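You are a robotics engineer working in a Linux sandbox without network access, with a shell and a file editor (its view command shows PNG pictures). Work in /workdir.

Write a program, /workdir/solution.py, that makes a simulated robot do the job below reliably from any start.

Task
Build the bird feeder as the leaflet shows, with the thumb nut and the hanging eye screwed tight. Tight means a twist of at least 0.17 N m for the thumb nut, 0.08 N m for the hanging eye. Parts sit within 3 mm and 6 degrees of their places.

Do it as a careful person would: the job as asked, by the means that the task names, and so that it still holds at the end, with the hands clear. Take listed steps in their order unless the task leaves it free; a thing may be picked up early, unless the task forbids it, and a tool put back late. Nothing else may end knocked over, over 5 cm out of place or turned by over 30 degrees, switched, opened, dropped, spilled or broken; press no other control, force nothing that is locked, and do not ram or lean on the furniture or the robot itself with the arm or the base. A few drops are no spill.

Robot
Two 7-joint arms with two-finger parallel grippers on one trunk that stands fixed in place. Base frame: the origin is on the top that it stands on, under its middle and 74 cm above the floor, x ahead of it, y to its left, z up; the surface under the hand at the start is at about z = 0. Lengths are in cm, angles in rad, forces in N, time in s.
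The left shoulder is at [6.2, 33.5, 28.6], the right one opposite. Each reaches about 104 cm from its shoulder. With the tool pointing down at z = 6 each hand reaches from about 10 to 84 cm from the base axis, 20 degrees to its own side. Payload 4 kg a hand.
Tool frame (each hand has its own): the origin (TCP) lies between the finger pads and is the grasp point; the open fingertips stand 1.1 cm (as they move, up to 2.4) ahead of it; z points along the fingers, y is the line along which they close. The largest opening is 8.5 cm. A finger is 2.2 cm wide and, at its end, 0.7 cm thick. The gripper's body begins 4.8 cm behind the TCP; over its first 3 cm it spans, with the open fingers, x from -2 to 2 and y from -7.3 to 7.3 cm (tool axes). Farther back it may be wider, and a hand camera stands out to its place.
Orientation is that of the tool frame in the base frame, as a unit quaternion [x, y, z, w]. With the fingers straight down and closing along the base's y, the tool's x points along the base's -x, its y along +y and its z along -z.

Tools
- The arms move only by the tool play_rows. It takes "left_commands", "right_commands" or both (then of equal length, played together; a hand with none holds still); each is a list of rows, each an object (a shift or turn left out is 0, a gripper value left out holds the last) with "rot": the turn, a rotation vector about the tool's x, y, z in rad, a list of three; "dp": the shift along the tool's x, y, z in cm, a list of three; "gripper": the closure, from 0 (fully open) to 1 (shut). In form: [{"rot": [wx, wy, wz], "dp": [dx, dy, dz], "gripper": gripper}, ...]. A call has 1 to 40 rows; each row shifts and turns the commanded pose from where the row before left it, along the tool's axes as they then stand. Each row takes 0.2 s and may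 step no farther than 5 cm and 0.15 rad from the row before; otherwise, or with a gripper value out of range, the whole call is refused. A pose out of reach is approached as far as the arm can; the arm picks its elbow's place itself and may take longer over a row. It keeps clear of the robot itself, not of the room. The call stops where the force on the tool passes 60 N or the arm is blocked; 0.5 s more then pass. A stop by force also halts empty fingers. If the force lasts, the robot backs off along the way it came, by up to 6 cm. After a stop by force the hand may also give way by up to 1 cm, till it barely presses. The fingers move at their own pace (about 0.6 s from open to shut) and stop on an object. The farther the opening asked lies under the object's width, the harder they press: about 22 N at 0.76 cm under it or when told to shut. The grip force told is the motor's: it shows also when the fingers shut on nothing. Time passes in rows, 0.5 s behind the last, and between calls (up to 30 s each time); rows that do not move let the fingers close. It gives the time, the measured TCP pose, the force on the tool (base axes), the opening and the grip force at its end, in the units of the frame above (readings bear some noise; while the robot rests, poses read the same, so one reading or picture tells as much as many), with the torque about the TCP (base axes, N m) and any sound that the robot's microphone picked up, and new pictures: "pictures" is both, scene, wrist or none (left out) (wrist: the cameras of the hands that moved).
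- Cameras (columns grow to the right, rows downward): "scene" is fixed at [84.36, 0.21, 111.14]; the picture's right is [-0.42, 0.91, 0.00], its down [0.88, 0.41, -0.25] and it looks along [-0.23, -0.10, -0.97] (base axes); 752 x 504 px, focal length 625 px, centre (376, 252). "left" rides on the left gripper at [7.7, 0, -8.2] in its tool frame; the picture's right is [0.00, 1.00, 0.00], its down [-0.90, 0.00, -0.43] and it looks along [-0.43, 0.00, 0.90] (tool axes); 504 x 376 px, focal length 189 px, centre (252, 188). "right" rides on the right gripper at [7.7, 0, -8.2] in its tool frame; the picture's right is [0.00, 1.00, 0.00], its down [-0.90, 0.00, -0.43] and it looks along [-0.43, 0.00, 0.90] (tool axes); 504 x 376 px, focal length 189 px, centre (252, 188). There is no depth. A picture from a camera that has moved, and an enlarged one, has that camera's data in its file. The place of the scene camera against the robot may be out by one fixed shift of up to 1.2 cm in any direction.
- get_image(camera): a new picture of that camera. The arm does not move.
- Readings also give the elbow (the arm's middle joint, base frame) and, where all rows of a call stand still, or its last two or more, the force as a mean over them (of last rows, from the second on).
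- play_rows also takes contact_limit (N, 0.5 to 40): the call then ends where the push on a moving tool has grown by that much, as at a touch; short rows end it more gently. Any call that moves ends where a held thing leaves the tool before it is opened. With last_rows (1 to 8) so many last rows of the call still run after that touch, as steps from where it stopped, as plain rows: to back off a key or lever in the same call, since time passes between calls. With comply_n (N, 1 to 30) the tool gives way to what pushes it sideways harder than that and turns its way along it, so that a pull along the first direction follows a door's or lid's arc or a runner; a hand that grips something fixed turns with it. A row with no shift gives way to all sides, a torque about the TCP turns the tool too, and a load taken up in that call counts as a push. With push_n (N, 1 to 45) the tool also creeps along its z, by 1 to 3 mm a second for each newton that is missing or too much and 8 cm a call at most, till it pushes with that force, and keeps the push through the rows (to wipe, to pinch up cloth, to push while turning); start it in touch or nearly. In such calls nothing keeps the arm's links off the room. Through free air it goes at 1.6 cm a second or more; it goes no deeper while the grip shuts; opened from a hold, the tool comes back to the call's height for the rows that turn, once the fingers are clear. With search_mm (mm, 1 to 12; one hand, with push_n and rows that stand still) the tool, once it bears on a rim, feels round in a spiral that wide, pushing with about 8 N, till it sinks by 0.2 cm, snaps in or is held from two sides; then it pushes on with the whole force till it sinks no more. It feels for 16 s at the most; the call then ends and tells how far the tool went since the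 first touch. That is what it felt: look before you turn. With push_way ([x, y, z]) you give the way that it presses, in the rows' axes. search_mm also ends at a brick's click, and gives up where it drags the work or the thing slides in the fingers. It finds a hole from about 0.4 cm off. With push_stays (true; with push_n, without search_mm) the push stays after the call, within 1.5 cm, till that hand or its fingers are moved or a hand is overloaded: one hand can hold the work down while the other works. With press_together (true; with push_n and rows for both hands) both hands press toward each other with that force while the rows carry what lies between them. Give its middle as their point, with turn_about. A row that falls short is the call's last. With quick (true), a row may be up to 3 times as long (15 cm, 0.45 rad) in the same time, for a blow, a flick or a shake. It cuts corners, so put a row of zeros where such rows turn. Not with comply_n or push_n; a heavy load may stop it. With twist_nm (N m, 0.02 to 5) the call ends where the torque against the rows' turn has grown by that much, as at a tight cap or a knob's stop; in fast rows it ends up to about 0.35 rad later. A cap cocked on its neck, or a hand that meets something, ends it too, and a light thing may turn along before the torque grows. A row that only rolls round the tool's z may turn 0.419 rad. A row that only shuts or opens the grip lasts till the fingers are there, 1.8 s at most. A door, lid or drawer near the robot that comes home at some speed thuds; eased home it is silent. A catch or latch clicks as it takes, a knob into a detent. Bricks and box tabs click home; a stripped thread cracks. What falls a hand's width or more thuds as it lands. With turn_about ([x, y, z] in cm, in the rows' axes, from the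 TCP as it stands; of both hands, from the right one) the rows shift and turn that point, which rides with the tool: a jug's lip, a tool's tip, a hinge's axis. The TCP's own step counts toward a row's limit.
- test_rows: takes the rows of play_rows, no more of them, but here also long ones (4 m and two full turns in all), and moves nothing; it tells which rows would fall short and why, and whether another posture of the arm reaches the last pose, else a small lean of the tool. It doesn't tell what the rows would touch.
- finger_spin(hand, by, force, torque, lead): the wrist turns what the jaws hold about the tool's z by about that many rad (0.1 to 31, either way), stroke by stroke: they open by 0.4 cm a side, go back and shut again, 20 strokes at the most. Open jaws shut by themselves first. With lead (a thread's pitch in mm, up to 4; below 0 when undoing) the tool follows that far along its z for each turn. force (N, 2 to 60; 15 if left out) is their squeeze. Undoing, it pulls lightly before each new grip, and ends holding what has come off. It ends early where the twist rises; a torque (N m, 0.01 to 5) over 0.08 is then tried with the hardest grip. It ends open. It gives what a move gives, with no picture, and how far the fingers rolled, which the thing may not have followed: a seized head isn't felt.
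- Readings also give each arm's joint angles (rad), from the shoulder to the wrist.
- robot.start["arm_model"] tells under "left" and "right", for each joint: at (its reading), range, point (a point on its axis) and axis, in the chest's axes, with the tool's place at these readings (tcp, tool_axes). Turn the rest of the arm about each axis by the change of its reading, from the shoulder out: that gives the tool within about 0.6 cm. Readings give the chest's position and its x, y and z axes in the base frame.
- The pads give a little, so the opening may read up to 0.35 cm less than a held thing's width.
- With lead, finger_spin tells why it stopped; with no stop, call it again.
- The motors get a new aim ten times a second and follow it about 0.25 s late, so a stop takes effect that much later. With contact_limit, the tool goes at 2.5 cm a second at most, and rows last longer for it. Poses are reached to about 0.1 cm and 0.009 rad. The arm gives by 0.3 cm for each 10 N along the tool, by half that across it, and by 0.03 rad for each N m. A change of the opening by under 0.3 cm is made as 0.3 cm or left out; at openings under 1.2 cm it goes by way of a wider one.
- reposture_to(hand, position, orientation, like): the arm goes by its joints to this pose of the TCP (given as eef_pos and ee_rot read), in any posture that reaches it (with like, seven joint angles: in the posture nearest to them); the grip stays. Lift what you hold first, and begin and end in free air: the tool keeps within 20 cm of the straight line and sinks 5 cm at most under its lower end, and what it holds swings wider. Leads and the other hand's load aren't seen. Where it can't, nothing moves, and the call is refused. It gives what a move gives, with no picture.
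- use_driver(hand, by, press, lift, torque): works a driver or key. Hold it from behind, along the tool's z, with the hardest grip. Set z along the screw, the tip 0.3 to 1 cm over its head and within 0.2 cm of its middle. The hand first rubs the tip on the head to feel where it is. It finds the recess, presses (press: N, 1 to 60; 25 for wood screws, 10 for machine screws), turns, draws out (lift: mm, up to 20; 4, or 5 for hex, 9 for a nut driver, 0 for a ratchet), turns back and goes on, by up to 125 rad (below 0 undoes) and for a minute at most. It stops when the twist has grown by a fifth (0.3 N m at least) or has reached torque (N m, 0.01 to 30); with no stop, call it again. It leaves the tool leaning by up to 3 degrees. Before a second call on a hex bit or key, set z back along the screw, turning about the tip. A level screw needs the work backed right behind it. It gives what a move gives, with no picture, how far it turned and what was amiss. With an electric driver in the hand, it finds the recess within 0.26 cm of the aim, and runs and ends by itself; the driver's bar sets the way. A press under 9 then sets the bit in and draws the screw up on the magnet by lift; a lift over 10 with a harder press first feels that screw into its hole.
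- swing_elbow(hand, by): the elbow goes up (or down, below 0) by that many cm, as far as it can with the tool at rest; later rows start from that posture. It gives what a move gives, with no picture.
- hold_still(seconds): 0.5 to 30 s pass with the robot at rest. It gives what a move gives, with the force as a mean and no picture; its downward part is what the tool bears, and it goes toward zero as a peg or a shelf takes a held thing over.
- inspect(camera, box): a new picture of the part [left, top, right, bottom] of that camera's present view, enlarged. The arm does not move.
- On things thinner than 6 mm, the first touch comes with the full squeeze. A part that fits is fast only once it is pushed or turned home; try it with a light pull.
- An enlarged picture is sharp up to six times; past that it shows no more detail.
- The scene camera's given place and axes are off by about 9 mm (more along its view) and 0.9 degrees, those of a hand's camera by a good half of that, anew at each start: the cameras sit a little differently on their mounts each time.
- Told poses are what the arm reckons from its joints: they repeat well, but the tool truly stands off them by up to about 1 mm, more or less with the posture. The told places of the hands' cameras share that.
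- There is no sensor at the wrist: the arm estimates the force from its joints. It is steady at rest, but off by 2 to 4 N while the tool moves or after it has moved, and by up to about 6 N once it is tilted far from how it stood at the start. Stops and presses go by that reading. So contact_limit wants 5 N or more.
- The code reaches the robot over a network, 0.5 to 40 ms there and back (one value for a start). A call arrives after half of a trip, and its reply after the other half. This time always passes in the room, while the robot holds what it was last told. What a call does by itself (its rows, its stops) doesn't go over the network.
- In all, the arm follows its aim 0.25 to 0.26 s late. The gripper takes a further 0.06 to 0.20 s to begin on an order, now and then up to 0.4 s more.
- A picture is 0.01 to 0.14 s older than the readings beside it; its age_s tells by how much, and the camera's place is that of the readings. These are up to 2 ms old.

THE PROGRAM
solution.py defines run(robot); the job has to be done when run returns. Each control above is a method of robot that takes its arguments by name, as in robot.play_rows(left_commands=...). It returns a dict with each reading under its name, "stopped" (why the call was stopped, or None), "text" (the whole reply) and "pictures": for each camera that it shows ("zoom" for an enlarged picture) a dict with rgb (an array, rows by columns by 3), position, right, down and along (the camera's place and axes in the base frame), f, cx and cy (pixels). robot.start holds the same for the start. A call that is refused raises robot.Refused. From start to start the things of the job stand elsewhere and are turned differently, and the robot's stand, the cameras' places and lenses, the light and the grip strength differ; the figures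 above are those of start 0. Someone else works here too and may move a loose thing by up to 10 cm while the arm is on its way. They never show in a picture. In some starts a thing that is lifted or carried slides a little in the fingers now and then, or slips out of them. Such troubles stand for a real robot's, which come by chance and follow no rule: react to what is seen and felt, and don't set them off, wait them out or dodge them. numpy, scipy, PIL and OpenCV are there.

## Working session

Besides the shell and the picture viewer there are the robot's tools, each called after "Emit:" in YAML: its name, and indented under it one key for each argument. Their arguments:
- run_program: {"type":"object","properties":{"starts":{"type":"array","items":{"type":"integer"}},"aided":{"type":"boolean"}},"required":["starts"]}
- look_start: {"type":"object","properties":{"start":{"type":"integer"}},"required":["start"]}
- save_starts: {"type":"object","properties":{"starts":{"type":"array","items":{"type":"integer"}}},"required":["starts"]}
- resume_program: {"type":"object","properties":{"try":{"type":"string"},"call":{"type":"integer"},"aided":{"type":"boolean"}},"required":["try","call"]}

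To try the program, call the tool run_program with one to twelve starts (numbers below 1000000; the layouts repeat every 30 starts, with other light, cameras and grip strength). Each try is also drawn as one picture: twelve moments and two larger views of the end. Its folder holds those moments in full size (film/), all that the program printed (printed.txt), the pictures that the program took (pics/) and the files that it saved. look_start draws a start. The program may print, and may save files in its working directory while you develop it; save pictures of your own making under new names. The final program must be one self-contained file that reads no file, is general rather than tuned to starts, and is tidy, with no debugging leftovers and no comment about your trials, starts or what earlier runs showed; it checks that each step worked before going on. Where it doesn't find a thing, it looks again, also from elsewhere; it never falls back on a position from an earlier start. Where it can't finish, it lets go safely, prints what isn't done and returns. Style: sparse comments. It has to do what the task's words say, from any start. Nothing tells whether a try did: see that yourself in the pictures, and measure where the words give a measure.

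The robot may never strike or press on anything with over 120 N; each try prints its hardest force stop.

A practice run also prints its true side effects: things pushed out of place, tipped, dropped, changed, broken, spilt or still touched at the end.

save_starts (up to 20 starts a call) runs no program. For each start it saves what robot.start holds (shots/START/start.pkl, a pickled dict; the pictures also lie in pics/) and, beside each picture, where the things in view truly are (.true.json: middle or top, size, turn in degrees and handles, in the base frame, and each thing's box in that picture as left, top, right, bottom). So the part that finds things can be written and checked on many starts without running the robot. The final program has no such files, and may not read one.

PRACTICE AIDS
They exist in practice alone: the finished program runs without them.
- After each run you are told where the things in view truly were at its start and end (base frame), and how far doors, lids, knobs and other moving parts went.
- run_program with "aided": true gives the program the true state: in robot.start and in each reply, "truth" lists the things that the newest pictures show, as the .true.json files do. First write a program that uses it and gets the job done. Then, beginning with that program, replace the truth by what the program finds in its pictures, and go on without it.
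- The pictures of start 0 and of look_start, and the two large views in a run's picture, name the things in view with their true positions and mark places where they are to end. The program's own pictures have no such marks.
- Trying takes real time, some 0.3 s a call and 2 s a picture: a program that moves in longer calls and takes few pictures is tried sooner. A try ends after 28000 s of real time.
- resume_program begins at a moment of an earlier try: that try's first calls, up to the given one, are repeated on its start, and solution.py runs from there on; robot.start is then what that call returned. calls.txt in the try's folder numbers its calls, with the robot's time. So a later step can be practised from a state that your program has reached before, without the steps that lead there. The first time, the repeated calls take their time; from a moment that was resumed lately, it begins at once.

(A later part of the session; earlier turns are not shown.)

```bash
cd /workdir/dev; cat a_base.py b_kin.py c_solid.py d_parts.py
```

```text
"""Builds the bird feeder of the leaflet. Lengths are in cm, angles in rad unless named otherwise."""
import contextlib
import functools
import itertools
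import math
from dataclasses import dataclass, field, replace

import cv2
import numpy as np
from scipy.optimize import least_squares
from scipy.spatial.transform import Rotation

PI = math.pi
DEG = PI / 180
UP = np.array([0.0, 0.0, 1.0])
HANDS = ("left", "right")


class Failed(Exception):
    """A step did not work out."""


def vec(*values):
    return np.array(values, float)


def norm(v):
    return float(np.linalg.norm(v))


def unit(v):
    v = np.asarray(v, float)
    return v / np.maximum(np.linalg.norm(v, axis=-1, keepdims=True), 1e-12)


def wrap(angle, period=2 * PI):
    return (angle + period / 2) % period - period / 2


def turn(rotvec):
    return Rotation.from_rotvec(rotvec).as_matrix()


def rotvec_of(matrix):
    return Rotation.from_matrix(matrix).as_rotvec()


def about(axis, angles):
    """Rotation matrices about one unit axis."""
    x, y, z = axis
    k = np.array([[0, -z, y], [z, 0, -x], [-y, x, 0]], float)
    angles = np.asarray(angles, float)[..., None, None]
    return np.eye(3) + np.sin(angles) * k + (1 - np.cos(angles)) * (k @ k)


def rot_x(angle):
    return about((1, 0, 0), angle)


def rot_y(angle):
    return about((0, 1, 0), angle)


def rot_z(angle):
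    return about((0, 0, 1), angle)


def heading(angle):
    return vec(math.cos(angle), math.sin(angle), 0)


def bearing(v):
    return math.atan2(v[1], v[0])


def tool_axes(yaw, lean=0.0):
    """Fingers down, the camera on the side of yaw; a lean above 0 lays the hand over towards its camera."""
    return rot_z(yaw) @ rot_y(lean) @ np.diag([1.0, -1.0, -1.0])


class Pose:
    def __init__(self, p=(0, 0, 0), R=None):
        self.p = np.array(p, float)
        self.R = np.eye(3) if R is None else np.array(R, float)

    def __matmul__(self, other):
        if isinstance(other, Pose):
            return Pose(self.p + self.R @ other.p, self.R @ other.R)
        return np.asarray(other, float) @ self.R.T + self.p

    def inverse(self):
        return Pose(-self.R.T @ self.p, self.R.T)

    def local(self, points):
        return (np.asarray(points, float) - self.p) @ self.R

    def shifted(self, by):
        return Pose(self.p + by, self.R)

    def turned(self, rotvec, centre):
        R = turn(rotvec)
        return Pose(centre + R @ (self.p - centre), R @ self.R)

    def apart(self, other, lever=15):
        """The distance to another pose, with a turn counted at a lever's end."""
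        return math.hypot(norm(other.p - self.p), lever * np.linalg.norm(other.R - self.R) / math.sqrt(2))

    def steps_to(self, goal, step, swing):
        w = rotvec_of(self.R.T @ goal.R)
        n = max(1, math.ceil(max(norm(goal.p - self.p) / step, norm(w) / swing)))
        return [Pose(self.p + (goal.p - self.p) * k / n, self.R @ turn(w * k / n)) for k in range(1, n + 1)]

    @property
    def yaw(self):
        return bearing(self.R[:, 0])

    @property
    def tilt(self):
        return math.acos(np.clip(self.R[2, 2], -1, 1))


# ---------------------------------------------------------------- arm kinematics

class Chain:
    """Forward and inverse kinematics of one arm."""

    def __init__(self, model, chest):
        self.axes = unit(model["axis"])
        self.points = np.array(model["point"]) + chest
        self.tool = Pose(np.array(model["tcp"]) + chest, Rotation.from_matrix(np.array(model["tool_axes"]).T).as_matrix())
        self.at = np.array(model["at"])
        self.low, self.high = np.array(model["range"]).T
        points, axes, tcp, R = (a[0] for a in self.forward(np.zeros((1, 7))))
        self.signs = np.sign(axes[np.arange(7), [2, 1, 2, 1, 2, 1, 2]])
        self.upright = R[:]
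        self.shoulder = vec(*points[0, :2], points[1, 2])
        self.upper, self.fore, self.wrist = np.diff([points[1, 2], points[3, 2], points[5, 2], tcp[2]])

    def forward(self, q):
        R, t = np.tile(np.eye(3), (len(q), 1, 1)), np.zeros((len(q), 3))
        points, axes = [], []
        for j in range(7):
            points.append(R @ self.points[j] + t)
            axes.append(R @ self.axes[j])
            R = R @ about(self.axes[j], q[:, j] - self.at[j])
            t = points[-1] - R @ self.points[j]
        return np.stack(points, 1), np.stack(axes, 1), R @ self.tool.p + t, R @ self.tool.R

    def settle(self, q, pose, rounds=3):
        """The least change of the joints that brings the tool to a pose, and what is left of the way."""
        for k in range(rounds + 1):
            points, axes, tcp, R = self.forward(q)
            error = np.hstack([(pose.p - tcp) / 100, Rotation.from_matrix(pose.R @ R.transpose(0, 2, 1)).as_rotvec()])
            if k == rounds:
                return q, np.linalg.norm(error, axis=1)
            J = np.concatenate([np.cross(axes, (tcp[:, None] - points) / 100), axes], 2)
            move = np.linalg.solve(J.transpose(0, 2, 1) @ J + 1e-4 * np.eye(6), error[..., None])
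            q = q + (J @ move)[..., 0]

    def room(self, q):
        return np.minimum(q - self.low, self.high - q).min(-1)

    def postures(self, pose, swivels=(0, 0.35, -0.35, 0.7, -0.7, 1.05, -1.05)):
        """Joint angles that reach a pose with the elbow up, and how far the elbow is swung in each."""
        line = pose.p - self.wrist * pose.R[:, 2] - self.shoulder
        span = norm(line)
        if not 26 < span < self.upper + self.fore - 0.6:
            return np.zeros((0, 7)), np.zeros(0)
        line = line / span
        along = (span ** 2 + self.upper ** 2 - self.fore ** 2) / (2 * span)
        swivels = np.array(swivels, float)
        elbow = along * line + math.sqrt(self.upper ** 2 - along ** 2) * about(line, swivels) @ unit(UP - line * line[2])
        t = np.zeros((len(swivels), 7))
        R = np.tile(np.eye(3), (len(swivels), 1, 1))
        for j, way in ((0, elbow), (2, span * line - elbow), (4, np.tile(pose.R[:, 2], (len(swivels), 1)))):
            d = np.einsum("nji,nj->ni", R, unit(way))
            t[:, j], t[:, j + 1] = np.arctan2(d[:, 1], d[:, 0]), np.arccos(np.clip(d[:, 2], -1, 1))
            R = R @ rot_z(t[:, j]) @ rot_y(t[:, j + 1])
        rest = R.transpose(0, 2, 1) @ pose.R @ self.upright.T
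        t[:, 6] = np.arctan2(rest[:, 1, 0], rest[:, 0, 0])
        found = []
        for flips in itertools.product((False, True), repeat=3):
            other = t.copy()
            for j in np.flatnonzero(flips) * 2:
                other[:, [j, j + 2]] += PI
                other[:, j + 1] *= -1
            found.append(wrap(other * self.signs))
        q, swivels = np.vstack(found), np.tile(swivels, 8)
        keep = self.room(q) > 0.05
        if not keep.any():
            return np.zeros((0, 7)), np.zeros(0)
        q, left = self.settle(q[keep], pose)
        good = (left < 0.003) & (self.room(q) > 0.12)
        return q[good], swivels[keep][good]

    def follow(self, q, poses):
        """The joints along a way of the tool from each posture, and which postures stay within reach."""
        track, good = [], np.ones(len(q), bool)
        for pose in poses:
            after, left = self.settle(q, pose, 2)
            good &= (left < 0.004) & (self.room(after) > 0.08) & (np.abs(after - q).max(1) < 0.6)
            q = after
            track.append(q)
        return np.stack(track, 1), good


# ---------------------------------------------------------------- solids

def polygon_distance(corners, points):
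    sides = np.roll(corners, -1, 0) - corners
    dx, dy = points[:, :1] - corners[:, 0], points[:, 1:] - corners[:, 1]
    t = np.clip((dx * sides[:, 0] + dy * sides[:, 1]) / (sides ** 2).sum(1), 0, 1)
    distance = np.sqrt(((dx - t * sides[:, 0]) ** 2 + (dy - t * sides[:, 1]) ** 2).min(1))
    crosses = ((dy >= 0) != (dy >= sides[:, 1])) & ((sides[:, 0] * dy > sides[:, 1] * dx) == (sides[:, 1] > 0))
    return np.where(crosses.sum(1) % 2 == 1, -distance, distance)


def spaced(a, b, spacing):
    n = max(1, round(norm(b - a) / spacing))
    return a + (np.arange(n)[:, None] + 0.5) / n * (b - a)


def outward_normals(corners):
    sides = unit(np.roll(corners, -1, 0) - corners)
    return np.column_stack([sides[:, 1], -sides[:, 0]])


class Lathe:
    """A solid of revolution about its frame's z, from an anticlockwise profile of (r, z)."""

    def __init__(self, profile, frame=None, painted=True):
        self.profile, self.painted = np.array(profile, float), painted
        self.frame = frame or Pose()
        self.normals = outward_normals(self.profile)
        r, z = self.profile.T
        self.filled = np.column_stack([np.where(r > 0, r, -r.max()), z])
        self.centre = self.frame @ vec(0, 0, (z.min() + z.max()) / 2)
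        self.radius = math.hypot(r.max(), np.ptp(z) / 2)

    def distance(self, points):
        p = self.frame.local(points)
        return polygon_distance(self.filled, np.column_stack([np.hypot(p[:, 0], p[:, 1]), p[:, 2]]))

    def skin(self, spacing):
        points = []
        for a, b in zip(self.profile, np.roll(self.profile, -1, 0)):
            for r, z in np.linspace(a, b, math.ceil(norm(b - a) / spacing), endpoint=False):
                angles = np.linspace(0, 2 * PI, max(1, math.ceil(2 * PI * r / spacing)), endpoint=False)
                points.append(np.column_stack([r * np.cos(angles), r * np.sin(angles), 0 * angles + z]))
        return self.frame @ np.vstack(points)

    def edges(self, eye, spacing):
        """Points on creases and outlines as seen from eye, their directions, and the way out of the solid."""
        eye = self.frame.local(eye)
        points, ways, outs = [np.zeros((0, 3))], [np.zeros((0, 3))], [np.zeros((0, 3))]
        for k, (r, z) in enumerate(self.profile):
            before, after = self.normals[k - 1], self.normals[k]
            if r > 0:
                angles = np.linspace(0, 2 * PI, max(12, round(2 * PI * r / spacing)), endpoint=False)
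                c, s = np.cos(angles), np.sin(angles)
                facing = np.outer(eye[0] * c + eye[1] * s - r, [before[0], after[0]]) + (eye[2] - z) * vec(before[1], after[1]) > 0
                convex = before[0] * after[1] > before[1] * after[0]
                rim = (facing[:, 0] != facing[:, 1]) & convex
                keep = rim | (facing.all(1) & (before @ after < 0.8))
                points.append(np.column_stack([r * c, r * s, 0 * c + z])[keep])
                ways.append(np.column_stack([-s, c, 0 * c])[keep])
                outs.append((np.column_stack([c, s, 0 * c + 1]) * (before + after)[[0, 0, 1]])[keep])
            r2, z2 = self.profile[(k + 1) % len(self.profile)]
            if after[0] > 0.05:
                cosine = (r - after[1] * (eye[2] - z) / after[0]) / max(math.hypot(eye[0], eye[1]), 1e-6)
                for side in (-1, 1) if abs(cosine) < 1 else ():
                    out = heading(bearing(eye) + side * math.acos(cosine))
                    a, b = r * out + z * UP, r2 * out + z2 * UP
                    points.append(spaced(a, b, spacing))
                    ways.append(np.tile(unit(b - a), (len(points[-1]), 1)))
                    outs.append(np.tile(after[0] * out + after[1] * UP, (len(points[-1]), 1)))
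        return self.frame @ np.vstack(points), np.vstack(ways) @ self.frame.R.T, np.vstack(outs) @ self.frame.R.T


class Prism:
    """An anticlockwise polygon of (x, y) drawn out along its frame's z."""
    painted = True

    def __init__(self, corners, z0, z1, frame=None):
        self.corners, self.z0, self.z1 = np.array(corners, float), z0, z1
        self.frame = frame or Pose()
        low, high = vec(*self.corners.min(0), z0), vec(*self.corners.max(0), z1)
        self.centre, self.radius = self.frame @ ((low + high) / 2), norm(high - low) / 2

    def distance(self, points):
        p = self.frame.local(points)
        d = np.column_stack([polygon_distance(self.corners, p[:, :2]), np.maximum(self.z0 - p[:, 2], p[:, 2] - self.z1)])
        return np.minimum(d.max(1), 0) + np.linalg.norm(np.maximum(d, 0), axis=1)

    def skin(self, spacing):
        rim = np.vstack([np.linspace(a, b, math.ceil(norm(b - a) / spacing), endpoint=False)
                         for a, b in zip(self.corners, np.roll(self.corners, -1, 0))])
        levels = np.linspace(self.z0, self.z1, math.ceil((self.z1 - self.z0) / spacing) + 1)
        return self.frame @ np.vstack([np.column_stack([rim, np.full(len(rim), z)]) for z in levels])

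    def edges(self, eye, spacing):
        eye = self.frame.local(eye)
        facing = ((eye[:2] - self.corners) * outward_normals(self.corners)).sum(1) > 0
        lines = []
        for k, (a, b) in enumerate(zip(self.corners, np.roll(self.corners, -1, 0))):
            lines.append((vec(*a, self.z0), vec(*b, self.z0), facing[k], eye[2] < self.z0))
            lines.append((vec(*a, self.z1), vec(*b, self.z1), facing[k], eye[2] > self.z1))
            lines.append((vec(*a, self.z0), vec(*a, self.z1), facing[k], facing[k - 1]))
        points, ways, outs = [np.zeros((0, 3))], [np.zeros((0, 3))], [np.zeros((0, 3))]
        for a, b, one, other in lines:
            if one or other:
                points.append(spaced(a, b, spacing))
                ways.append(np.tile(unit(b - a), (len(points[-1]), 1)))
                outs.append(points[-1] - self.frame.local(self.centre))
        return self.frame @ np.vstack(points), np.vstack(ways) @ self.frame.R.T, np.vstack(outs) @ self.frame.R.T


def box(x0, x1, y0, y1, z0, z1, frame=None):
    return Prism([(x0, y0), (x1, y0), (x1, y1), (x0, y1)], z0, z1, frame)


def cylinder(r, z0, z1, frame=None, bore=0.0):
    return Lathe([(bore, z0), (r, z0), (r, z1), (bore, z1)], frame)


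def torus(r, wire, frame):
    return Lathe([(r + wire * math.cos(a), wire * math.sin(a)) for a in np.arange(12) * PI / 6], frame)


def distance_to(solids, points, within):
    """Signed distance of points from a group of solids; exact where it is under within."""
    distance = np.full(len(points), float(within))
    for solid in solids:
        near = np.flatnonzero(((points - solid.centre) ** 2).sum(1) < (solid.radius + max(within, 0)) ** 2)
        if len(near):
            distance[near] = np.minimum(distance[near], solid.distance(points[near]))
    return distance


ALONG_X = Pose(R=[[0, 0, 1], [1, 0, 0], [0, 1, 0]])


def fingertip(gap):
    """How far the fingertips stand ahead of the TCP."""
    return math.sqrt(5.7 ** 2 - (gap / 2 - 0.52) ** 2) - 3.26


def hand_solids(gap):
    """The pads and the rest of the hand, in the tool frame."""
    h, t = gap / 2, fingertip(gap)
    pads, rest = [], []
    for frame in (Pose(), Pose(R=rot_z(PI))):
        link = frame @ ALONG_X
        pads.append(box(-1.1, 1.1, h, h + 0.7, t - 3.75, t, frame))
        rest += [box(-0.8, 0.8, h + 0.7, h + 1.4, t - 3.8, t - 0.45, frame),
                 Prism([(h + 0.1, t - 3.8), (h + 0.1, t - 5), (5.6, -9.4), (7.1, -9.4), (7.1, -7), (h + 3.7, t - 4.3),
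                        (h + 1.4, t - 3.8)], -1.4, 1.4, link),
                 Prism([(0.5, -9), (2, -9), (h + 1.2, t - 5), (h + 0.1, t - 4.6)], -2, 2, link)]
    rest += [Prism([(-1.6, -5.1), (-4.4, -8.6), (-4.2, -10.3), (4.2, -10.3), (4.4, -8.6), (1.6, -5.1)], -1.6, 1.6, ALONG_X),
             cylinder(3.9, -22, -10.1),
             box(-5.8, -3.2, -1.8, 1.8, -13.2, -9.0),
             box(-1.3, 1.3, -1.3, 1.3, -2.7, -0.1, Pose((7.7, 0, -8.2), rot_y(-25.5 * DEG))),
             box(3.5, 7.8, -0.7, 0.7, -13.6, -10.2),
             box(3.5, 8.6, -4.6, 4.6, -18, -14)]
    return pads, rest


# ---------------------------------------------------------------- the things

FLOOR, BOSS_TOP, ROD_TOP, SOCKET_RADIUS, SOCKET_TOP = 0.8, 1.3, 22.5, 6.2, 2.1
SOCKETS = [Pose(SOCKET_RADIUS * heading(a) + FLOOR * UP, rot_z(a + PI / 2)) for a in PI / 4 + np.arange(4) * PI / 2]


def socket_walls(frame, height):
    walls = []
    for side in (frame, frame @ Pose(R=rot_z(PI))):
        walls += [box(0.75, 1.04, -0.64, 0.64, 0, height, side), box(-0.75, 0.75, 0.35, 0.64, 0, height, side)]
    return walls


SOLIDS = {
    "base": [Lathe([(0, 0), (8, 0), (8, 1.65), (7.56, 1.65), (7.56, FLOOR), (2.41, FLOOR), (2.41, BOSS_TOP), (0, BOSS_TOP)]),
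             Lathe([(0, BOSS_TOP), (0.3, BOSS_TOP), (0.3, ROD_TOP - 0.15), (0.2, ROD_TOP), (0, ROD_TOP)], painted=False)]
    + [wall for socket in SOCKETS for wall in socket_walls(socket, SOCKET_TOP - FLOOR)],
    "perch": [Lathe([(0, -2.5), (0.5, -2.5), (0.6, -2.4), (0.6, 2.4), (0.5, 2.5), (0, 2.5)], Pose((0, 0, 4.0)) @ ALONG_X),
              box(-0.68, 0.68, -0.28, 0.28, 0, 3.5)],
    "cone": [Lathe([(0.37, 0), (2.05, 0), (2.05, 0.3), (0.9, 1.5), (0.9, 2.78), (0.37, 2.78)])],
    "ring": [Lathe([(2.55, 0), (2.95, 0), (2.95, 3.18), (2.55, 3.18), (2.55, 2.5), (2.19, 2.5), (2.19, 0.7), (2.55, 0.7)])],
    "tube": [cylinder(2.5, 0, 5.47, bore=2.18)],
    "roof": [Lathe([(0.37, 0.72), (5.5, 0.72), (5.5, 0.92), (1.18, 2.65), (1.18, 4.58), (0.37, 4.58)])],
    "nut": [Lathe([(0.33, 0), (0.8, 0), (0.8, 0.5), (1.26, 0.5), (1.26, 1.5), (0.33, 1.5)])],
    "eye": [Lathe([(0.3, 0), (1, 0), (1, 1.38), (0, 1.38), (0, 1.1), (0.3, 1.1)]),
            torus(1.075, 0.28, Pose((0, 0, 2.56), rot_x(PI / 2)))],
    "holder": [box(-3, 3, -9.5, 9.5, 0, 1.2)]
    + [wall for y in (-7.5, -2.5, 2.5, 7.5) for wall in socket_walls(Pose((0, y, 1.2)), 1.0)],
    "leaflet": [Prism([(-9.7, 0), (9.7, 0), (9.7, 26.5), (3.5, 26.5)], -21, 21, ALONG_X)],
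    "trunk": [cylinder(5.5, 0, 11), cylinder(4.5, 0, 150, Pose((-7.5, 0, 0)))],
}
SKINS = {kind: np.vstack([s.skin(0.8) for s in solids]) for kind, solids in SOLIDS.items() if kind not in ("leaflet", "trunk")}
# Colours against the table's: hue and its reach in degrees, and the least depth of colour.
TINTS = {"green": (205, 32, 0.08), "yellow": (-77, 12, 0.25), "wood": (-54, 11, 0.08), "orange": (-32, 14, 0.2),
         "blue": (139, 20, 0.035), "steel": (115, 30, 0.03)}
TINT_OF = {"base": "green", "ring": "green", "cone": "yellow", "nut": "yellow", "perch": "wood", "holder": "wood",
           "roof": "orange", "tube": "blue", "eye": "steel"}
ROUND = ("cone", "ring", "tube", "roof", "nut")
DISH = SOLIDS["base"][0].skin(2.0)
BOUNDS = {kind: (solids[0].centre, max(norm(s.centre - solids[0].centre) + s.radius for s in solids))
          for kind, solids in SOLIDS.items()}


@dataclass(eq=False)
class Thing:
    kind: str
    pose: Pose
    doubt: float = 0.0
    fitted: bool = False

    @property
    def centre(self):
        return self.pose @ BOUNDS[self.kind][0]

    def distance(self, points, within):
        distance = np.full(len(points), float(within))
        near = np.flatnonzero(((points - self.centre) ** 2).sum(1) < (BOUNDS[self.kind][1] + max(within, 0)) ** 2)
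        if len(near):
            distance[near] = distance_to(SOLIDS[self.kind], self.pose.local(points[near]), within)
        return distance


@dataclass(eq=False)
class Seat:
    """Where a part belongs, in the base's frame, and how deep it goes in there."""
    kind: str
    pose: Pose
    depth: float


STEPS = [[Seat("perch", socket, SOCKET_TOP - FLOOR) for socket in SOCKETS]] + [
    [Seat(kind, Pose(z * UP), depth)] for kind, z, depth in (
        ("cone", BOSS_TOP, 0.0), ("ring", FLOOR, 0.5), ("tube", 3.3, 0.7), ("ring", 8.1, 0.7), ("tube", 10.6, 0.7),
        ("roof", 15.4, 0.7), ("nut", 20.0, 2.5), ("eye", 21.5, 1.0))]
```

```bash
cd /workdir/dev; cat e_move.py
```

```text
# ---------------------------------------------------------------- moving

OPEN = 8.5
HIGH = 40.0
ROW_STEP, ROW_SWING = 4.5, 0.14


class Blocked(Failed):
    """The arm did not get where it was sent."""


@dataclass
class Leg:
    """A straight piece of a way: where it ends, the opening, the room to keep and what may be touched."""
    pose: Pose
    gap: float = OPEN
    room: float = 1.5
    load: np.ndarray = None
    spare: tuple = ()
    table: float = 0.4


class Arm:
    def __init__(self, rig, name):
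        self.rig, self.name = rig, name
        self.chain = Chain(rig.state["arm_model"][name], np.array(rig.state["chest position"]))
        self.side = 1 if name == "left" else -1
        self.aim = self.pose
        self.held, self.hold, self.grip, self.seeming = None, None, None, Pose()
        self.camera = HandCamera(self)
        self.skins = {}

    @property
    def other(self):
        return self.rig.arms["right" if self.name == "left" else "left"]

    def reading(self, key):
        return self.rig.state[f"{self.name}_{key}"]

    @property
    def pose(self):
        return Pose(self.reading("eef_pos"), Rotation.from_quat(self.reading("ee_rot")).as_matrix())

    @property
    def q(self):
        return np.array([self.reading("joint angles")])

    @property
    def gap(self):
        return self.reading("finger_gap")

    @property
    def load(self):
        return None if self.held is None else self.hold @ SKINS[self.held.kind]

    def skin(self, gap):
        key = round(min(gap, OPEN) * 5)
        if key not in self.skins:
            pads, rest = hand_solids(key / 5)
            self.skins[key] = np.vstack([s.skin(0.6) for s in pads] + [s.skin(1.0 if s.radius < 5 else 1.5) for s in rest])
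        return self.skins[key]

    def balls(self, q):
        """Centres and radii of balls that cover the links, from the elbow to the wrist first."""
        points, _, tcp, R = self.chain.forward(q)
        shoulder, elbow, wrist, flange = (points[:, j] for j in (1, 3, 5, 6))
        centres = [elbow + t * (wrist - elbow) for t in np.linspace(0, 1, 7)] + [(wrist + flange) / 2]
        centres += [shoulder + t * (elbow - shoulder) for t in np.linspace(0, 0.85, 7)]
        centres += [flange, tcp - 7 * R[:, :, 2], tcp]
        return np.stack(centres, 1), vec(8, 6, 5, 5, 5, 7, 8, 6, 8, 8, 6, 6, 6, 6, 7, 9.5, 10, 5)

    def obstacles(self, whole):
        """Balls to keep out of: round the column and the shoulder, or round the whole arm."""
        balls = [(vec(*self.chain.shoulder[:2], z), 5.7) for z in np.arange(0, 24, 2.5)] + [(self.chain.shoulder, 10.0)]
        if whole:
            centres, radii = self.balls(self.q)
            balls += zip(centres[0], radii + 2)
        return balls

    def tool_clear(self, poses, leg):
        """Whether the hand and its load keep their room at these poses."""
        skin = self.skin(leg.gap)
        hand = np.vstack([pose @ skin for pose in poses])
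        if hand[:, 2].min() < leg.table:
            return False
        points = hand if leg.load is None else np.vstack([hand] + [pose @ leg.load for pose in poses])
        low, high = points.min(0), points.max(0)
        for thing in self.rig.things:
            room = leg.room + thing.doubt
            if thing is self.held or thing in leg.spare:
                continue
            if norm(thing.centre - np.clip(thing.centre, low, high)) < BOUNDS[thing.kind][1] + room:
                if thing.distance(points, room + 0.01).min() < room:
                    return False
        for centre, room in self.other.obstacles(not self.rig.planning) + self.obstacles(False):
            if norm(centre - np.clip(centre, low, high)) < room and np.linalg.norm(points - centre, axis=1).min() < room:
                return False
        return True

    def links_clear(self, track):
        """For each track of joint angles, whether the links stay clear."""
        centres, radii = self.balls(track.reshape(-1, 7))
        centres, radii = centres[:, :15], radii[:15]
        points, room = centres.reshape(-1, 3), np.tile(radii, len(centres))
        good = points[:, 2] > room + 3
        for thing in self.rig.things:
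            good &= thing.distance(points, 14) > room + 1.5 + thing.doubt
        others, sizes = map(np.array, zip(*self.other.obstacles(not self.rig.planning)))
        good &= (np.linalg.norm(points[:, None] - others, axis=2) - sizes).min(1) > room
        return good.reshape(len(track), -1).all(1) & (centres[:, 0, 2] > 36).reshape(len(track), -1).all(1)

    def way_clear(self, start, legs):
        for leg in legs:
            if not self.tool_clear(start.steps_to(leg.pose, max(1.0, 1.5 * leg.room), 0.15), leg):
                return False
            start = leg.pose
        return True

    def can_follow(self, q, start, legs):
        """The postures among q from which the arm can go the way, and the joints on it."""
        poses = []
        for leg in legs:
            poses += start.steps_to(leg.pose, ROW_STEP, ROW_SWING)
            start = leg.pose
        track, good = self.chain.follow(q, poses)
        if good.any():
            good[good] = self.links_clear(track[good])
        return good, track

    def postures_for(self, legs):
        """The postures at the first leg's end from which the other legs can be gone, each with a cost."""
        q, swivels = self.chain.postures(legs[0].pose)
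        if not len(q):
            return q, swivels
        good, track = self.can_follow(q, legs[0].pose, legs)
        cost = np.abs(swivels) + 4 * np.maximum(0, 0.35 - np.abs(track[:, :, 5]).min(1))
        cost += 4 * np.maximum(0, 0.35 - self.chain.room(track).min(1))
        return q[good], cost[good]

    def overhead(self, pose, height):
        """A pose at that height above the given one, drawn in to what the arm reaches."""
        p = vec(*pose.p[:2], max(height, pose.p[2]))
        line = p - self.chain.wrist * pose.R[:, 2] - self.chain.shoulder
        if p[2] - pose.p[2] > 0.1:
            span = norm(line[:2])
            wanted = np.clip(span, 0.9 * max(line[2], 30) - 4, math.sqrt(max(68 ** 2 - line[2] ** 2, 1)))
            p[:2] += line[:2] / span * (wanted - span)
        return Pose(p, pose.R)

    def crossings(self, goal):
        """Ways through free air to a pose, the low and short ones first."""
        start, gap, load = self.pose, self.gap, self.load
        swing = wrap(goal.yaw - start.yaw)
        for height in sorted({max(h, min(start.p[2], goal.p[2])) for h in (13, 22, 31, HIGH)}):
            a, b = self.overhead(start, height), self.overhead(goal, height)
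            for angle in (swing, swing - math.copysign(2 * PI, swing)):
                for bend in (0, 1):
                    middle = Pose((a.p + b.p) / 2, rot_z(angle / 2) @ a.R @ turn(rotvec_of(a.R.T @ rot_z(-angle) @ b.R) / 2))
                    if bend:
                        u, v = a.p - self.chain.shoulder, b.p - self.chain.shoulder
                        out = max(38, (norm(u[:2]) + norm(v[:2])) / 2) * heading((bearing(u) + bearing(v)) / 2)
                        middle = Pose(vec(*(self.chain.shoulder + out)[:2], max(a.p[2], b.p[2])), middle.R)
                    yield [Leg(a, gap, 0.5, load), Leg(middle, gap, 2.5, load), Leg(b, gap, 2.5, load), Leg(goal, gap, 0.8, load)]

    def travel(self, legs):
        """Goes to the first leg's end, in a posture from which the other legs can be gone."""
        start, goal = self.pose, legs[0].pose
        postures, costs = self.postures_for(legs)
        if not len(postures):
            raise Blocked("no posture reaches the place")
        direct = [[Leg(goal, self.gap, min(legs[0].room, 1.5), self.load)]] if norm(goal.p - start.p) < 15 else []
        for way in itertools.chain(direct, self.crossings(goal)):
            good, track = self.can_follow(self.q, start, way)
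            if not good[0] or not self.way_clear(start, way):
                continue
            good, track = self.can_follow(track[:, -1], goal, legs)
            if good[0] and (np.abs(track[0, :, 5]).min() > 0.2 or costs.min() > 0.6) and self.accepts(way + legs[1:]):
                return self.go([leg.pose for leg in way])
        self.change_posture(legs)

    def change_posture(self, legs):
        """Rises, turns joint by joint into a fitting posture high over the goal, and comes down."""
        goal, gap, load = legs[0].pose, self.gap, self.load
        for height in (HIGH, 34, 28, 22, 16):
            way = [Leg(self.overhead(self.pose, height), gap, 0.3, load)]
            if self.can_follow(self.q, self.pose, way)[0][0] and self.way_clear(self.pose, way):
                self.go([way[0].pose], strict=False)
                break
        options = []
        for height in (HIGH, 34, 28, 22, 16):
            top = self.overhead(goal, height)
            way = [Leg(top, gap, 3, load), Leg(goal, gap, 0.8, load)]
            if self.way_clear(top, way):
                postures, costs = self.postures_for(way + legs[1:])
                options += [(c + 0.4 * np.abs(q - self.q).max() + (HIGH - height) / 8, q, top) for q, c in zip(postures, costs)]
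        options.sort(key=lambda option: option[0])
        for detour in (False, True):
            for _, q, top in options[:10]:
                if self.swing_to(q, top):
                    if self.accepts([Leg(goal)] + legs[1:]):
                        return self.go([goal])
            if detour or not options or not self.swing_home():
                break
        raise Blocked("no free way to the place")

    def swing_to(self, q, pose):
        track = self.q + np.linspace(0, 1, 2 + int(np.abs(q - self.q).max() / 0.07))[1:, None] * (q - self.q)
        _, _, tcp, R = self.chain.forward(track)
        if not (self.links_clear(track[None])[0] and self.tool_clear(list(map(Pose, tcp, R)), Leg(pose, self.gap, 3, self.load))):
            return False
        try:
            self.rig.call("reposture_to", hand=self.name, position=pose.p.tolist(),
                          orientation=Rotation.from_matrix(pose.R).as_quat().tolist(), like=q.tolist())
        except self.rig.robot.Refused:
            return False
        self.aim = pose
        return norm(self.pose.p - pose.p) < 1

    def swing_home(self):
        """Takes up a plain posture with the hand high in front of the shoulder."""
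        place = self.chain.shoulder + vec(42, 0, 15)
        options = [(q, pose) for pose in (Pose(place, tool_axes(yaw)) for yaw in (0, PI / 2, -PI / 2))
                   for q in self.chain.postures(pose, (0,))[0] if q[5] > 0]
        return any(self.swing_to(q, pose) for q, pose in sorted(options, key=lambda option: np.abs(option[0] - self.q).max()))

    def rows(self, poses, step=ROW_STEP, swing=ROW_SWING):
        """Rows go on from the commanded pose, which is kept in aim."""
        if self.aim.apart(self.pose, 25) > 0.6:
            self.aim = self.pose
        rows, last = [], self.aim
        for goal in poses:
            if rows and last.apart(goal) < 1e-3:
                continue
            for pose in last.steps_to(goal, step, swing):
                rows.append({"dp": last.local(pose.p).tolist(), "rot": rotvec_of(last.R.T @ pose.R).tolist()})
                last = pose
        return rows

    def accepts(self, legs):
        """Whether the robot itself sees no trouble on a way."""
        rows = self.rows([leg.pose for leg in legs], 30, 0.6)
        try:
            return "fall short" not in self.rig.robot.test_rows(**{f"{self.name}_commands": rows})["text"]
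        except self.rig.robot.Refused:
            return True

    def play(self, rows, **options):
        for k in range(0, len(rows), 40):
            reply = self.rig.call("play_rows", **{f"{self.name}_commands": rows[k:k + 40]}, **options)
            if reply["stopped"]:
                break
        return reply

    def go(self, poses, step=ROW_STEP, swing=ROW_SWING, strict=True, rest=0, **options):
        rows, start, goal = self.rows(poses, step, swing), self.aim, poses[-1]
        stopped = self.play(rows + [{}] * rest, **options)["stopped"]
        self.aim = self.pose if stopped else goal
        if stopped and "row's line" in stopped and len(poses) == 1:
            self.aim = min(start.steps_to(goal, 0.02, 0.002), key=self.pose.apart)
        if strict and (stopped or self.pose.apart(goal) > 1.0):
            raise Blocked(f"the {self.name} arm fell short by {self.pose.apart(goal):.1f} cm ({stopped})")
        return not stopped

    def go_exactly(self, goal):
        """In free air, to within the arm's finest step."""
        for _ in range(3):
            self.go([goal], rest=2)
            off, turned = self.pose.p - goal.p, rotvec_of(self.pose.R @ goal.R.T)
            if np.abs(off).max() < 0.075 and norm(turned) < 0.009:
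                break
            self.aim = Pose(goal.p + off * (np.abs(off) > 0.05), self.pose.R if norm(turned) >= 0.009 else goal.R)

    def set_gap(self, gap):
        return self.play([{"gripper": float(np.clip(1 - gap / 8.53, 0, 1))}])

    def park(self):
        for angle, height in itertools.product((1.1, 0.8, 1.4, 0.5), (HIGH + 2,)):
            place = vec(*self.chain.shoulder[:2], height) + 36 * heading(self.side * angle)
            if norm(self.pose.p - place) < 3:
                return
            yaw = self.pose.yaw + self.side * angle - bearing(self.pose.p - self.chain.shoulder)
            for more in (0, 0.8, -0.8):
                try:
                    return self.travel([Leg(Pose(place, tool_axes(yaw + more)), self.gap, 2.5, self.load)])
                except Blocked:
                    continue


class Rig:
    """The robot and what is known of the table."""

    def __init__(self, robot):
        self.robot, self.state = robot, dict(robot.start)
        self.things = [Thing("trunk", Pose())]
        self.ground = []
        self.planning, self.active = False, None
        self.arms = {name: Arm(self, name) for name in HANDS}

    def call(self, control, **arguments):
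        reply = getattr(self.robot, control)(**arguments)
        self.state.update(reply)
        return reply

    @contextlib.contextmanager
    def supposing(self, thing=None, pose=None):
        """Plans as if the idle arm were parked, and a thing stood at a pose."""
        planning, real = self.planning, thing and (thing.pose, thing.doubt)
        self.planning = True
        if thing:
            thing.pose, thing.doubt = pose, 0.0
        try:
            yield
        finally:
            self.planning = planning
            if thing:
                thing.pose, thing.doubt = real

    def of_kind(self, kind):
        return [thing for thing in self.things if thing.kind == kind]

    @property
    def base(self):
        return self.of_kind("base")[0]
```

```bash
cd /workdir/dev; cat f_see.py g_look.py
```

```text
# ---------------------------------------------------------------- fitting shapes to pictures

class View:
    """A picture with its camera; error corrects the camera's told place, white is the table's colour in it."""

    def __init__(self, picture, error=None, white=(190, 180, 165), hand=None):
        self.rgb = np.asarray(picture["rgb"])
        axes = np.column_stack([picture["right"], picture["down"], picture["along"]])
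        self.told = Pose(picture["position"], Rotation.from_matrix(axes).as_matrix())
        self.frame = self.told @ (error or Pose())
        self.f, self.middle = float(picture["f"]), vec(picture["cx"], picture["cy"]) - 0.5
        self.size = vec(*self.rgb.shape[1::-1])
        self.white, self.hand, self.tints = np.array(white, np.float32), hand, {}
        self.smooth = cv2.GaussianBlur(self.rgb.astype(np.float32), (0, 0), 0.8)

    def tint(self, name):
        """How well each pixel has a colour, from 0 to 1."""
        if name not in self.tints:
            r, g, b = np.moveaxis(np.log((self.smooth + 4) / (self.white + 4)), 2, 0)
            hue, reach, least = TINTS[name]
            off = np.abs(wrap(np.arctan2(b - g, r - g) / DEG - hue, 360))
            fitting = np.clip(2.5 - 2 * off / reach, 0, 1) * np.clip(np.hypot(r - g, b - g) / least - 0.5, 0, 1)
            self.tints[name] = fitting.astype(np.float32)
        return self.tints[name]

    def project(self, points):
        c = self.frame.local(points)
        return self.f * c[..., :2] / np.maximum(c[..., 2:], 1e-3) + self.middle

    def rays(self, pixels):
        flat = (np.asarray(pixels, float) - self.middle) / self.f
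        return np.concatenate([flat, np.ones_like(flat[..., :1])], -1) @ self.frame.R.T

    def on_level(self, pixels, z):
        rays = self.rays(pixels)
        return self.frame.p + rays * (z - self.frame.p[2]) / np.minimum(rays[..., 2:], -1e-3)

    def scale(self, point):
        """Pixels to the centimetre at a point."""
        return self.f / max(self.frame.local(point)[2], 1.0)

    def shows(self, points, border=2):
        pixels = self.project(points)
        return (pixels > border).all(-1) & (pixels < self.size - 1 - border).all(-1) & (self.frame.local(points)[..., 2] > 1)

    def sample(self, image, pixels):
        pixels = np.asarray(pixels, np.float32)
        return cv2.remap(image, pixels[..., 0], pixels[..., 1], cv2.INTER_LINEAR, borderMode=cv2.BORDER_REPLICATE)

    def unhidden(self, points, things):
        """Which points have a free line to the camera."""
        to_eye = self.frame.p - points
        length = np.linalg.norm(to_eye, axis=1)
        free, gone, live = np.ones(len(points), bool), np.full(len(points), 0.08), np.arange(len(points))
        things = [thing for thing in things if thing.kind != "tube"]
        while len(live):
            here = points[live] + to_eye[live] * (gone[live] / length[live])[:, None]
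            within = 1.5 + gone[live].min() / 4
            distance = np.min([np.full(len(live), within)] + [thing.distance(here, within) for thing in things], 0)
            if self.hand:
                distance = np.minimum(distance, distance_to(self.hand[1], self.hand[0].local(here), within + 0.1) - 0.06)
            free[live[distance < -0.015]] = False
            gone[live] += np.maximum(distance, 0.07 + 0.05 * gone[live])
            live = live[free[live] & (gone[live] < length[live] - 2)]
        return free

    def edge_profiles(self, pixels, normals, reach, kind, painted):
        """The slope of colour along each outward normal, from -reach to reach, and how like the thing's edge it is."""
        steps = np.arange(-reach - 0.5, reach + 1)[None, :, None] * normals[:, None]
        along = normals[:, None, ::-1] * vec(1, -1)
        colours = sum(self.sample(self.smooth, pixels[:, None] + steps + k * along) for k in (-2.0, 0.0, 2.0)) / 3
        slope = np.linalg.norm(np.diff(colours, axis=1), axis=2)
        clear = slope / (slope + 0.3 * np.sqrt(20 + colours.mean(2)[:, 1:] + colours.mean(2)[:, :-1]))
        if kind not in ("tube", "eye"):
            tint = self.sample(self.tint(TINT_OF[kind]), pixels[:, None] + steps[:, 1:] - 3 * normals[:, None])
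            clear *= 1 - 0.65 * painted[:, None] * (1 - tint)
        return slope, clear


def seen_edges(view, thing, others, count):
    """Edge points of a thing that a view shows, in the thing's frame, their directions, and which are painted."""
    eye, spacing = thing.pose.local(view.frame.p), max(4 / view.scale(thing.centre), 0.06)
    found = [solid.edges(eye, spacing) for solid in SOLIDS[thing.kind]]
    points, ways, outs = (np.concatenate(part) for part in zip(*found))
    painted = np.repeat([solid.painted for solid in SOLIDS[thing.kind]], [len(edges[0]) for edges in found])
    ways *= np.where((np.cross(ways, points - eye) * outs).sum(1, keepdims=True) < 0, -1, 1)
    keep = np.flatnonzero(view.shows(thing.pose @ points, 4))
    keep = keep[np.linspace(0, len(keep) - 1, min(len(keep), 2 * count)).astype(int)]
    keep = keep[view.unhidden(thing.pose @ points[keep], [thing] + others)]
    return points[keep], ways[keep], painted[keep]


def edge_motion(view, points, ways, centre):
    """Pixels and normals of edge points, and their motion across the edge with a shift and a turn about centre."""
    pixels = view.project(points)
    along = unit(view.project(points + 0.01 * ways) - pixels)
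    normals = along[:, ::-1] * vec(1, -1)
    c = view.frame.local(points)
    slope = view.f / c[:, 2:] * np.column_stack([normals, -(normals * c[:, :2]).sum(1) / c[:, 2]]) @ view.frame.R.T
    return pixels, normals, np.hstack([slope, np.cross(points - centre, slope)])


def strongest_edges(view, pixels, normals, width, kind, painted):
    """The offset of the likeliest edge from each pixel, and how clear it is (0 to 1)."""
    reach = math.ceil(2.5 * width) + 1
    slope, clear = view.edge_profiles(pixels, normals, reach, kind, painted)
    offsets = np.arange(-reach + 1, reach)
    left, middle, right = slope[:, :-2], slope[:, 1:-1], slope[:, 2:]
    clear = clear[:, 1:-1] * (middle >= left) * (middle > right)
    best = np.argmax(clear ** 2 * np.exp(-0.5 * (offsets / width) ** 2), 1)
    rows = np.arange(len(best))
    a, b, c = left[rows, best], middle[rows, best], right[rows, best]
    return offsets[best] + np.clip(0.5 * (a - c) / np.minimum(a - 2 * b + c, -1e-6), -0.5, 0.5), clear[rows, best]


@dataclass
class Fit:
    pose: Pose
    support: float = 0.0
    count: int = 0
    centre: np.ndarray = None
    information: np.ndarray = field(default_factory=lambda: np.zeros((6, 6)))


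def fit_shape(views, kind, pose, spread, axes=np.eye(3), others=(), centre=None, search=True, count=350):
    """Fits a thing to the edges in pictures. spread: its doubt in shift and turn along axes, about centre."""
    centre = pose @ BOUNDS[kind][0] if centre is None else centre
    basis = np.kron(np.eye(2), axes) * spread
    others = [thing for thing in others if thing.kind != "trunk"]
    x = np.zeros(6)

    def posed(x):
        twist = basis @ x
        return pose.turned(twist[3:], centre).shifted(twist[:3])

    def in_views(x, edges):
        now, pivot = posed(x), centre + (basis @ x)[:3]
        for view, (points, ways, painted) in zip(views, edges):
            if len(points):
                pixels, normals, motion = edge_motion(view, now @ points, ways @ now.R.T, pivot)
                yield view, pixels, normals, painted, motion @ basis

    random = np.random.default_rng(0)
    for size in (1.0, 0.3) if search else ():
        edges = [seen_edges(view, Thing(kind, posed(x)), others, count // 2) for view in views]
        profiles = []
        for view, pixels, normals, painted, motion in in_views(x, edges):
            typical = np.median(np.linalg.norm(motion, axis=1)) * size
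            reach = int(np.clip(3.5 * typical, 5, 120))
            clear = view.edge_profiles(pixels, normals, reach, kind, painted)[1]
            profiles.append((clear.astype(np.float32), motion, reach, typical))
        if not profiles:
            return Fit(pose)
        mean, scatter = np.zeros(6), np.eye(6) * size ** 2
        for blur in (0.14, 0.1, 0.07, 0.04):
            trials = np.vstack([mean, random.multivariate_normal(mean, scatter * 1.5, 1500)])
            score = -0.002 * ((x + trials) ** 2).sum(1)
            for clear, motion, reach, typical in profiles:
                soft = cv2.dilate(clear, np.ones((1, 1 + 2 * int(blur * typical)), np.uint8))
                soft = cv2.GaussianBlur(soft, (0, 1), max(0.6, blur * typical / 2))
                index = np.clip(np.rint(trials @ motion.T).astype(int) + reach, 0, 2 * reach)
                score += soft[np.arange(len(soft)), index].sum(1) / sum(len(p[0]) for p in profiles)
            elite = trials[np.argsort(-score)[:25]]
            mean, scatter = elite[:3].mean(0), np.cov(elite.T) + np.eye(6) * (blur * size / 3) ** 2
        x = x + mean
    for width, fresh in ((4, True), (2.5, False), (1.5, True), (1.2, False)):
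        if fresh:
            edges = [seen_edges(view, Thing(kind, posed(x)), others, count) for view in views]
        found = [(*strongest_edges(view, pixels, normals, width, kind, painted), motion)
                 for view, pixels, normals, painted, motion in in_views(x, edges)]
        if not found:
            return Fit(pose)
        offsets, clear, motion = (np.concatenate(part) for part in zip(*found))
        step = np.zeros(6)
        for _ in range(6):
            weight = 0.3 * clear ** 2 / (1 + ((offsets - motion @ step) / (0.6 * width)) ** 2) ** 2
            normal = motion.T @ (motion * weight[:, None])
            step = np.linalg.solve(normal + np.eye(6), motion.T @ (weight * offsets) - x)
        x = x + step
    support = np.mean(np.clip(clear / 0.55, 0, 1) ** 2 * (np.abs(offsets - motion @ step) < 1.3))
    back = np.linalg.inv(basis)
    return Fit(posed(x), float(support), len(offsets), centre + (basis @ x)[:3], back.T @ normal @ back)


def lens_error_from(sightings, pose):
    """The camera's offset on its mount that makes the fits of one fixed thing agree. sightings: (told camera, fit)."""
    arm_noise = np.diag([0.04] * 3 + [0.0008] * 3) ** 2
    terms = []
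    for told, used, fit in sightings:
        lever = np.eye(6)
        lever[:3, 3:] = np.cross(fit.centre - told.p, np.eye(3))
        doubt = np.linalg.inv(fit.information + 1e-6 * np.eye(6)) + lever @ arm_noise @ lever.T
        terms.append((told, used.inverse(), fit, np.linalg.inv(np.linalg.cholesky(doubt))))

    def unpack(x):
        return Pose(x[:3], turn(x[3:6])), Pose(pose.p + x[6:9], turn(x[9:]) @ pose.R)

    def misfit(x):
        error, true = unpack(x)
        out = [x[:3] / 0.5, x[3:6] / 0.012, [true.p[2] / 0.1], true.R[:2, 2] / 0.002]
        for told, back, fit, weights in terms:
            moved = told @ error @ back
            seen = moved @ fit.pose
            pivot = fit.pose.local(fit.centre)
            out.append(weights @ np.concatenate([seen @ pivot - true @ pivot, rotvec_of(seen.R @ true.R.T)]))
        return np.concatenate(out)

    result = least_squares(misfit, np.zeros(12), loss="soft_l1", f_scale=2.0, x_scale=([0.1] * 3 + [0.002] * 3) * 2)
    return *unpack(result.x), float(np.sqrt(np.mean(result.fun ** 2)))


# ---------------------------------------------------------------- looking with a hand

def zoom_box(view, points, margin):
    """The part of a picture that holds the points."""
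    pixels = np.clip(view.project(points), 0, view.size)
    pad = margin * view.scale(points.mean(0))
    low, high = pixels.min(0) - pad, pixels.max(0) + pad
    half = view.size * np.clip(((high - low) / view.size).max(), 1 / 6, 1) / 2
    middle = np.clip((low + high) / 2, half, view.size - half)
    return [int(round(v)) for v in (*(middle - half), *(middle + half))]


def table_colour(view):
    """The commonest pale colour in a picture."""
    colours = view.smooth[::4, ::4].reshape(-1, 3) + 4
    hues = np.log(colours[:, [0, 2]] / colours[:, 1:2])
    pale = (colours[:, 1] > 0.8 * np.percentile(colours[:, 1], 85)) & (colours.max(1) < 256) & (np.abs(hues) < 0.4).all(1)
    colours, hues = colours[pale], hues[pale]
    if len(colours) < 50:
        return view.white
    counts = np.histogram2d(*hues.T, bins=80, range=[(-0.4, 0.4)] * 2)[0]
    peak = (np.array(np.unravel_index(cv2.GaussianBlur(counts, (0, 0), 1).argmax(), counts.shape)) + 0.5) / 100 - 0.4
    return np.median(colours[np.linalg.norm(hues - peak, axis=1) < 0.025], 0) - 4


class HandCamera:
    def __init__(self, arm):
        self.arm = arm
        self.wide = View(arm.rig.state["pictures"][arm.name])
        self.mount = arm.pose.inverse() @ self.wide.told
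        self.error, self.white, self.calibrated = Pose(), table_colour(self.wide), False

    def seen_from(self, tool):
        self.wide.frame = tool @ self.mount @ self.error
        return self.wide

    def view(self, points=None, margin=0.4):
        """A new picture, enlarged round the points if there are any."""
        arm = self.arm
        if points is None:
            picture = arm.rig.call("get_image", camera=arm.name)["pictures"][arm.name]
        else:
            box = zoom_box(self.seen_from(arm.pose), points, margin)
            picture = arm.rig.call("inspect", camera=arm.name, box=box)["pictures"]["zoom"]
        pads, rest = hand_solids(arm.gap)
        if arm.held:
            arm.held.pose = arm.pose @ arm.hold
        return View(picture, self.error, self.white, (arm.pose, pads + rest[:7]))

    def beside(self, thing):
        return [other for other in self.arm.rig.things if other is not thing and norm(other.centre - thing.centre) < 40]

    def fit_standing(self, thing, doubt, views=None, sink=0.08):
        """Fits a thing that rests on a level surface."""
        views = views or [self.view(thing.pose @ SKINS[thing.kind], 0.4 + 2 * doubt)]
        lean = 0.003 if thing.pose.tilt < 0.1 else 0.03
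        spin = 1e-4 if thing.kind in ROUND and thing.pose.tilt < 0.1 else min(0.25, 0.01 + doubt / BOUNDS[thing.kind][1] / 1.5)
        return fit_shape(views, thing.kind, thing.pose, [doubt, doubt, sink, lean, lean, spin], others=self.beside(thing))

    def fit_held(self, pose, doubt=1.0, view=None):
        """Fits the thing between the fingers."""
        arm, others = self.arm, self.beside(self.arm.held)
        view = view or self.view(arm.pose @ arm.load, 0.3 + 0.6 * doubt)
        spread = doubt * vec(0.25, 0.06, 0.25, 0.015, 0.08, 0.02)
        near, far = (fit_shape([view], arm.held.kind, pose, spread, arm.pose.R, others, arm.pose @ vec(0, 0, 1.2), search)
                     for search in (False, True))
        return far if far.support > near.support + 0.02 else near

    def calibrate(self, thing):
        """Finds how the camera sits on its mount, from views of one thing all round."""
        arm = self.arm
        top = (thing.pose @ SKINS[thing.kind])[:, 2].max()
        spot = vec(*thing.centre[:2], max(top + 5, 13))
        sightings, seen = [], Thing(thing.kind, thing.pose)

        def sight():
            doubt = 0.7 if sightings else 0.7 + thing.doubt
            views = [self.view(seen.pose @ SKINS[seen.kind], 2.5 * doubt)]
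            if seen.kind == "base":
                views.insert(0, self.view(seen.pose @ DISH, 2.5 * doubt))
            fit = fit_shape(views, seen.kind, seen.pose, [doubt, doubt, 0.5, 0.012, 0.012, 0.05], others=self.beside(thing))
            if fit.support > 0.45:
                sightings.append((views[0].told, views[0].frame, fit))
                if len(sightings) > 1:
                    self.error, seen.pose, misfit = lens_error_from(sightings, seen.pose)
                    return misfit
                seen.pose = fit.pose
            return math.inf

        rolls = [[Leg(Pose(spot, tool_axes(arm.pose.yaw + start + way * k)), arm.gap) for k in (0, 2, 4)]
                 for start in (0, 0.8, -0.8, 1.6, -1.6, 2.4, -2.4, PI) for way in (1, -1)]
        rolls = [legs for legs in rolls if len(arm.postures_for(legs)[0]) and arm.way_clear(legs[0].pose, legs)]
        if not rolls:
            raise Blocked(f"the {arm.name} hand cannot look down on the {thing.kind}")
        arm.travel(rolls[0])
        self.white = table_colour(self.view())
        for leg in rolls[0]:
            arm.go([leg.pose])
            misfit = sight()
        for back in (0, 1.2, 2.4):
            yaw = rolls[0][-1].pose.yaw - back * np.sign(wrap(rolls[0][1].pose.yaw - rolls[0][0].pose.yaw))
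            leg = Leg(Pose(spot + (2 * UP if top > 10 else -3 * UP) + 2 * heading(yaw), tool_axes(yaw, 30 * DEG)), arm.gap)
            if len(sightings) < 5 and arm.can_follow(arm.q, arm.pose, [leg])[0][0] and arm.way_clear(arm.pose, [leg]):
                arm.go([leg.pose])
                misfit = sight()
        if len(sightings) < 3 or misfit > 1.5:
            self.error = Pose()
            raise Failed(f"the views of the {thing.kind} do not agree")
        thing.pose, thing.doubt, self.calibrated = standing(thing, seen.pose), 0.0, True
        return misfit


def standing(thing, pose):
    """A fitted pose, set level at the thing's height if it stands upright."""
    if thing.pose.tilt > 0.1:
        return pose
    return Pose(vec(*pose.p[:2], thing.pose.p[2]), rot_z(thing.pose.yaw if thing.kind in ROUND else pose.yaw))


def port_yaw(view, ring):
    """The turn of a ring that puts its brass ports where the picture shows them, and how clearly."""
    angles = np.arange(0, 360, 2) * DEG
    rim = np.arange(12) * PI / 6
    around = angles[:, None] + 0.5 / 2.95 * np.cos(rim)
    points = ring.pose @ np.stack([2.97 * np.cos(around), 2.97 * np.sin(around), 1.6 + 0.5 * np.sin(rim) + 0 * around], -1)
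    facing = ((points - ring.centre) * unit(view.frame.p - points)).sum(-1) > 0.8
    r, g, b = np.moveaxis(view.sample(view.smooth, view.project(points)), -1, 0)
    brass = np.clip((r - b) / (r + g + b + 20) * 5 - 0.2, 0, 1) * (r > 0.95 * g) * facing * view.shows(points)
    score = brass.mean(1).reshape(4, -1).sum(0)
    mean = np.sum(score ** 4 * np.exp(4j * angles[:45]))
    return np.angle(mean) / 4, score.max()
```

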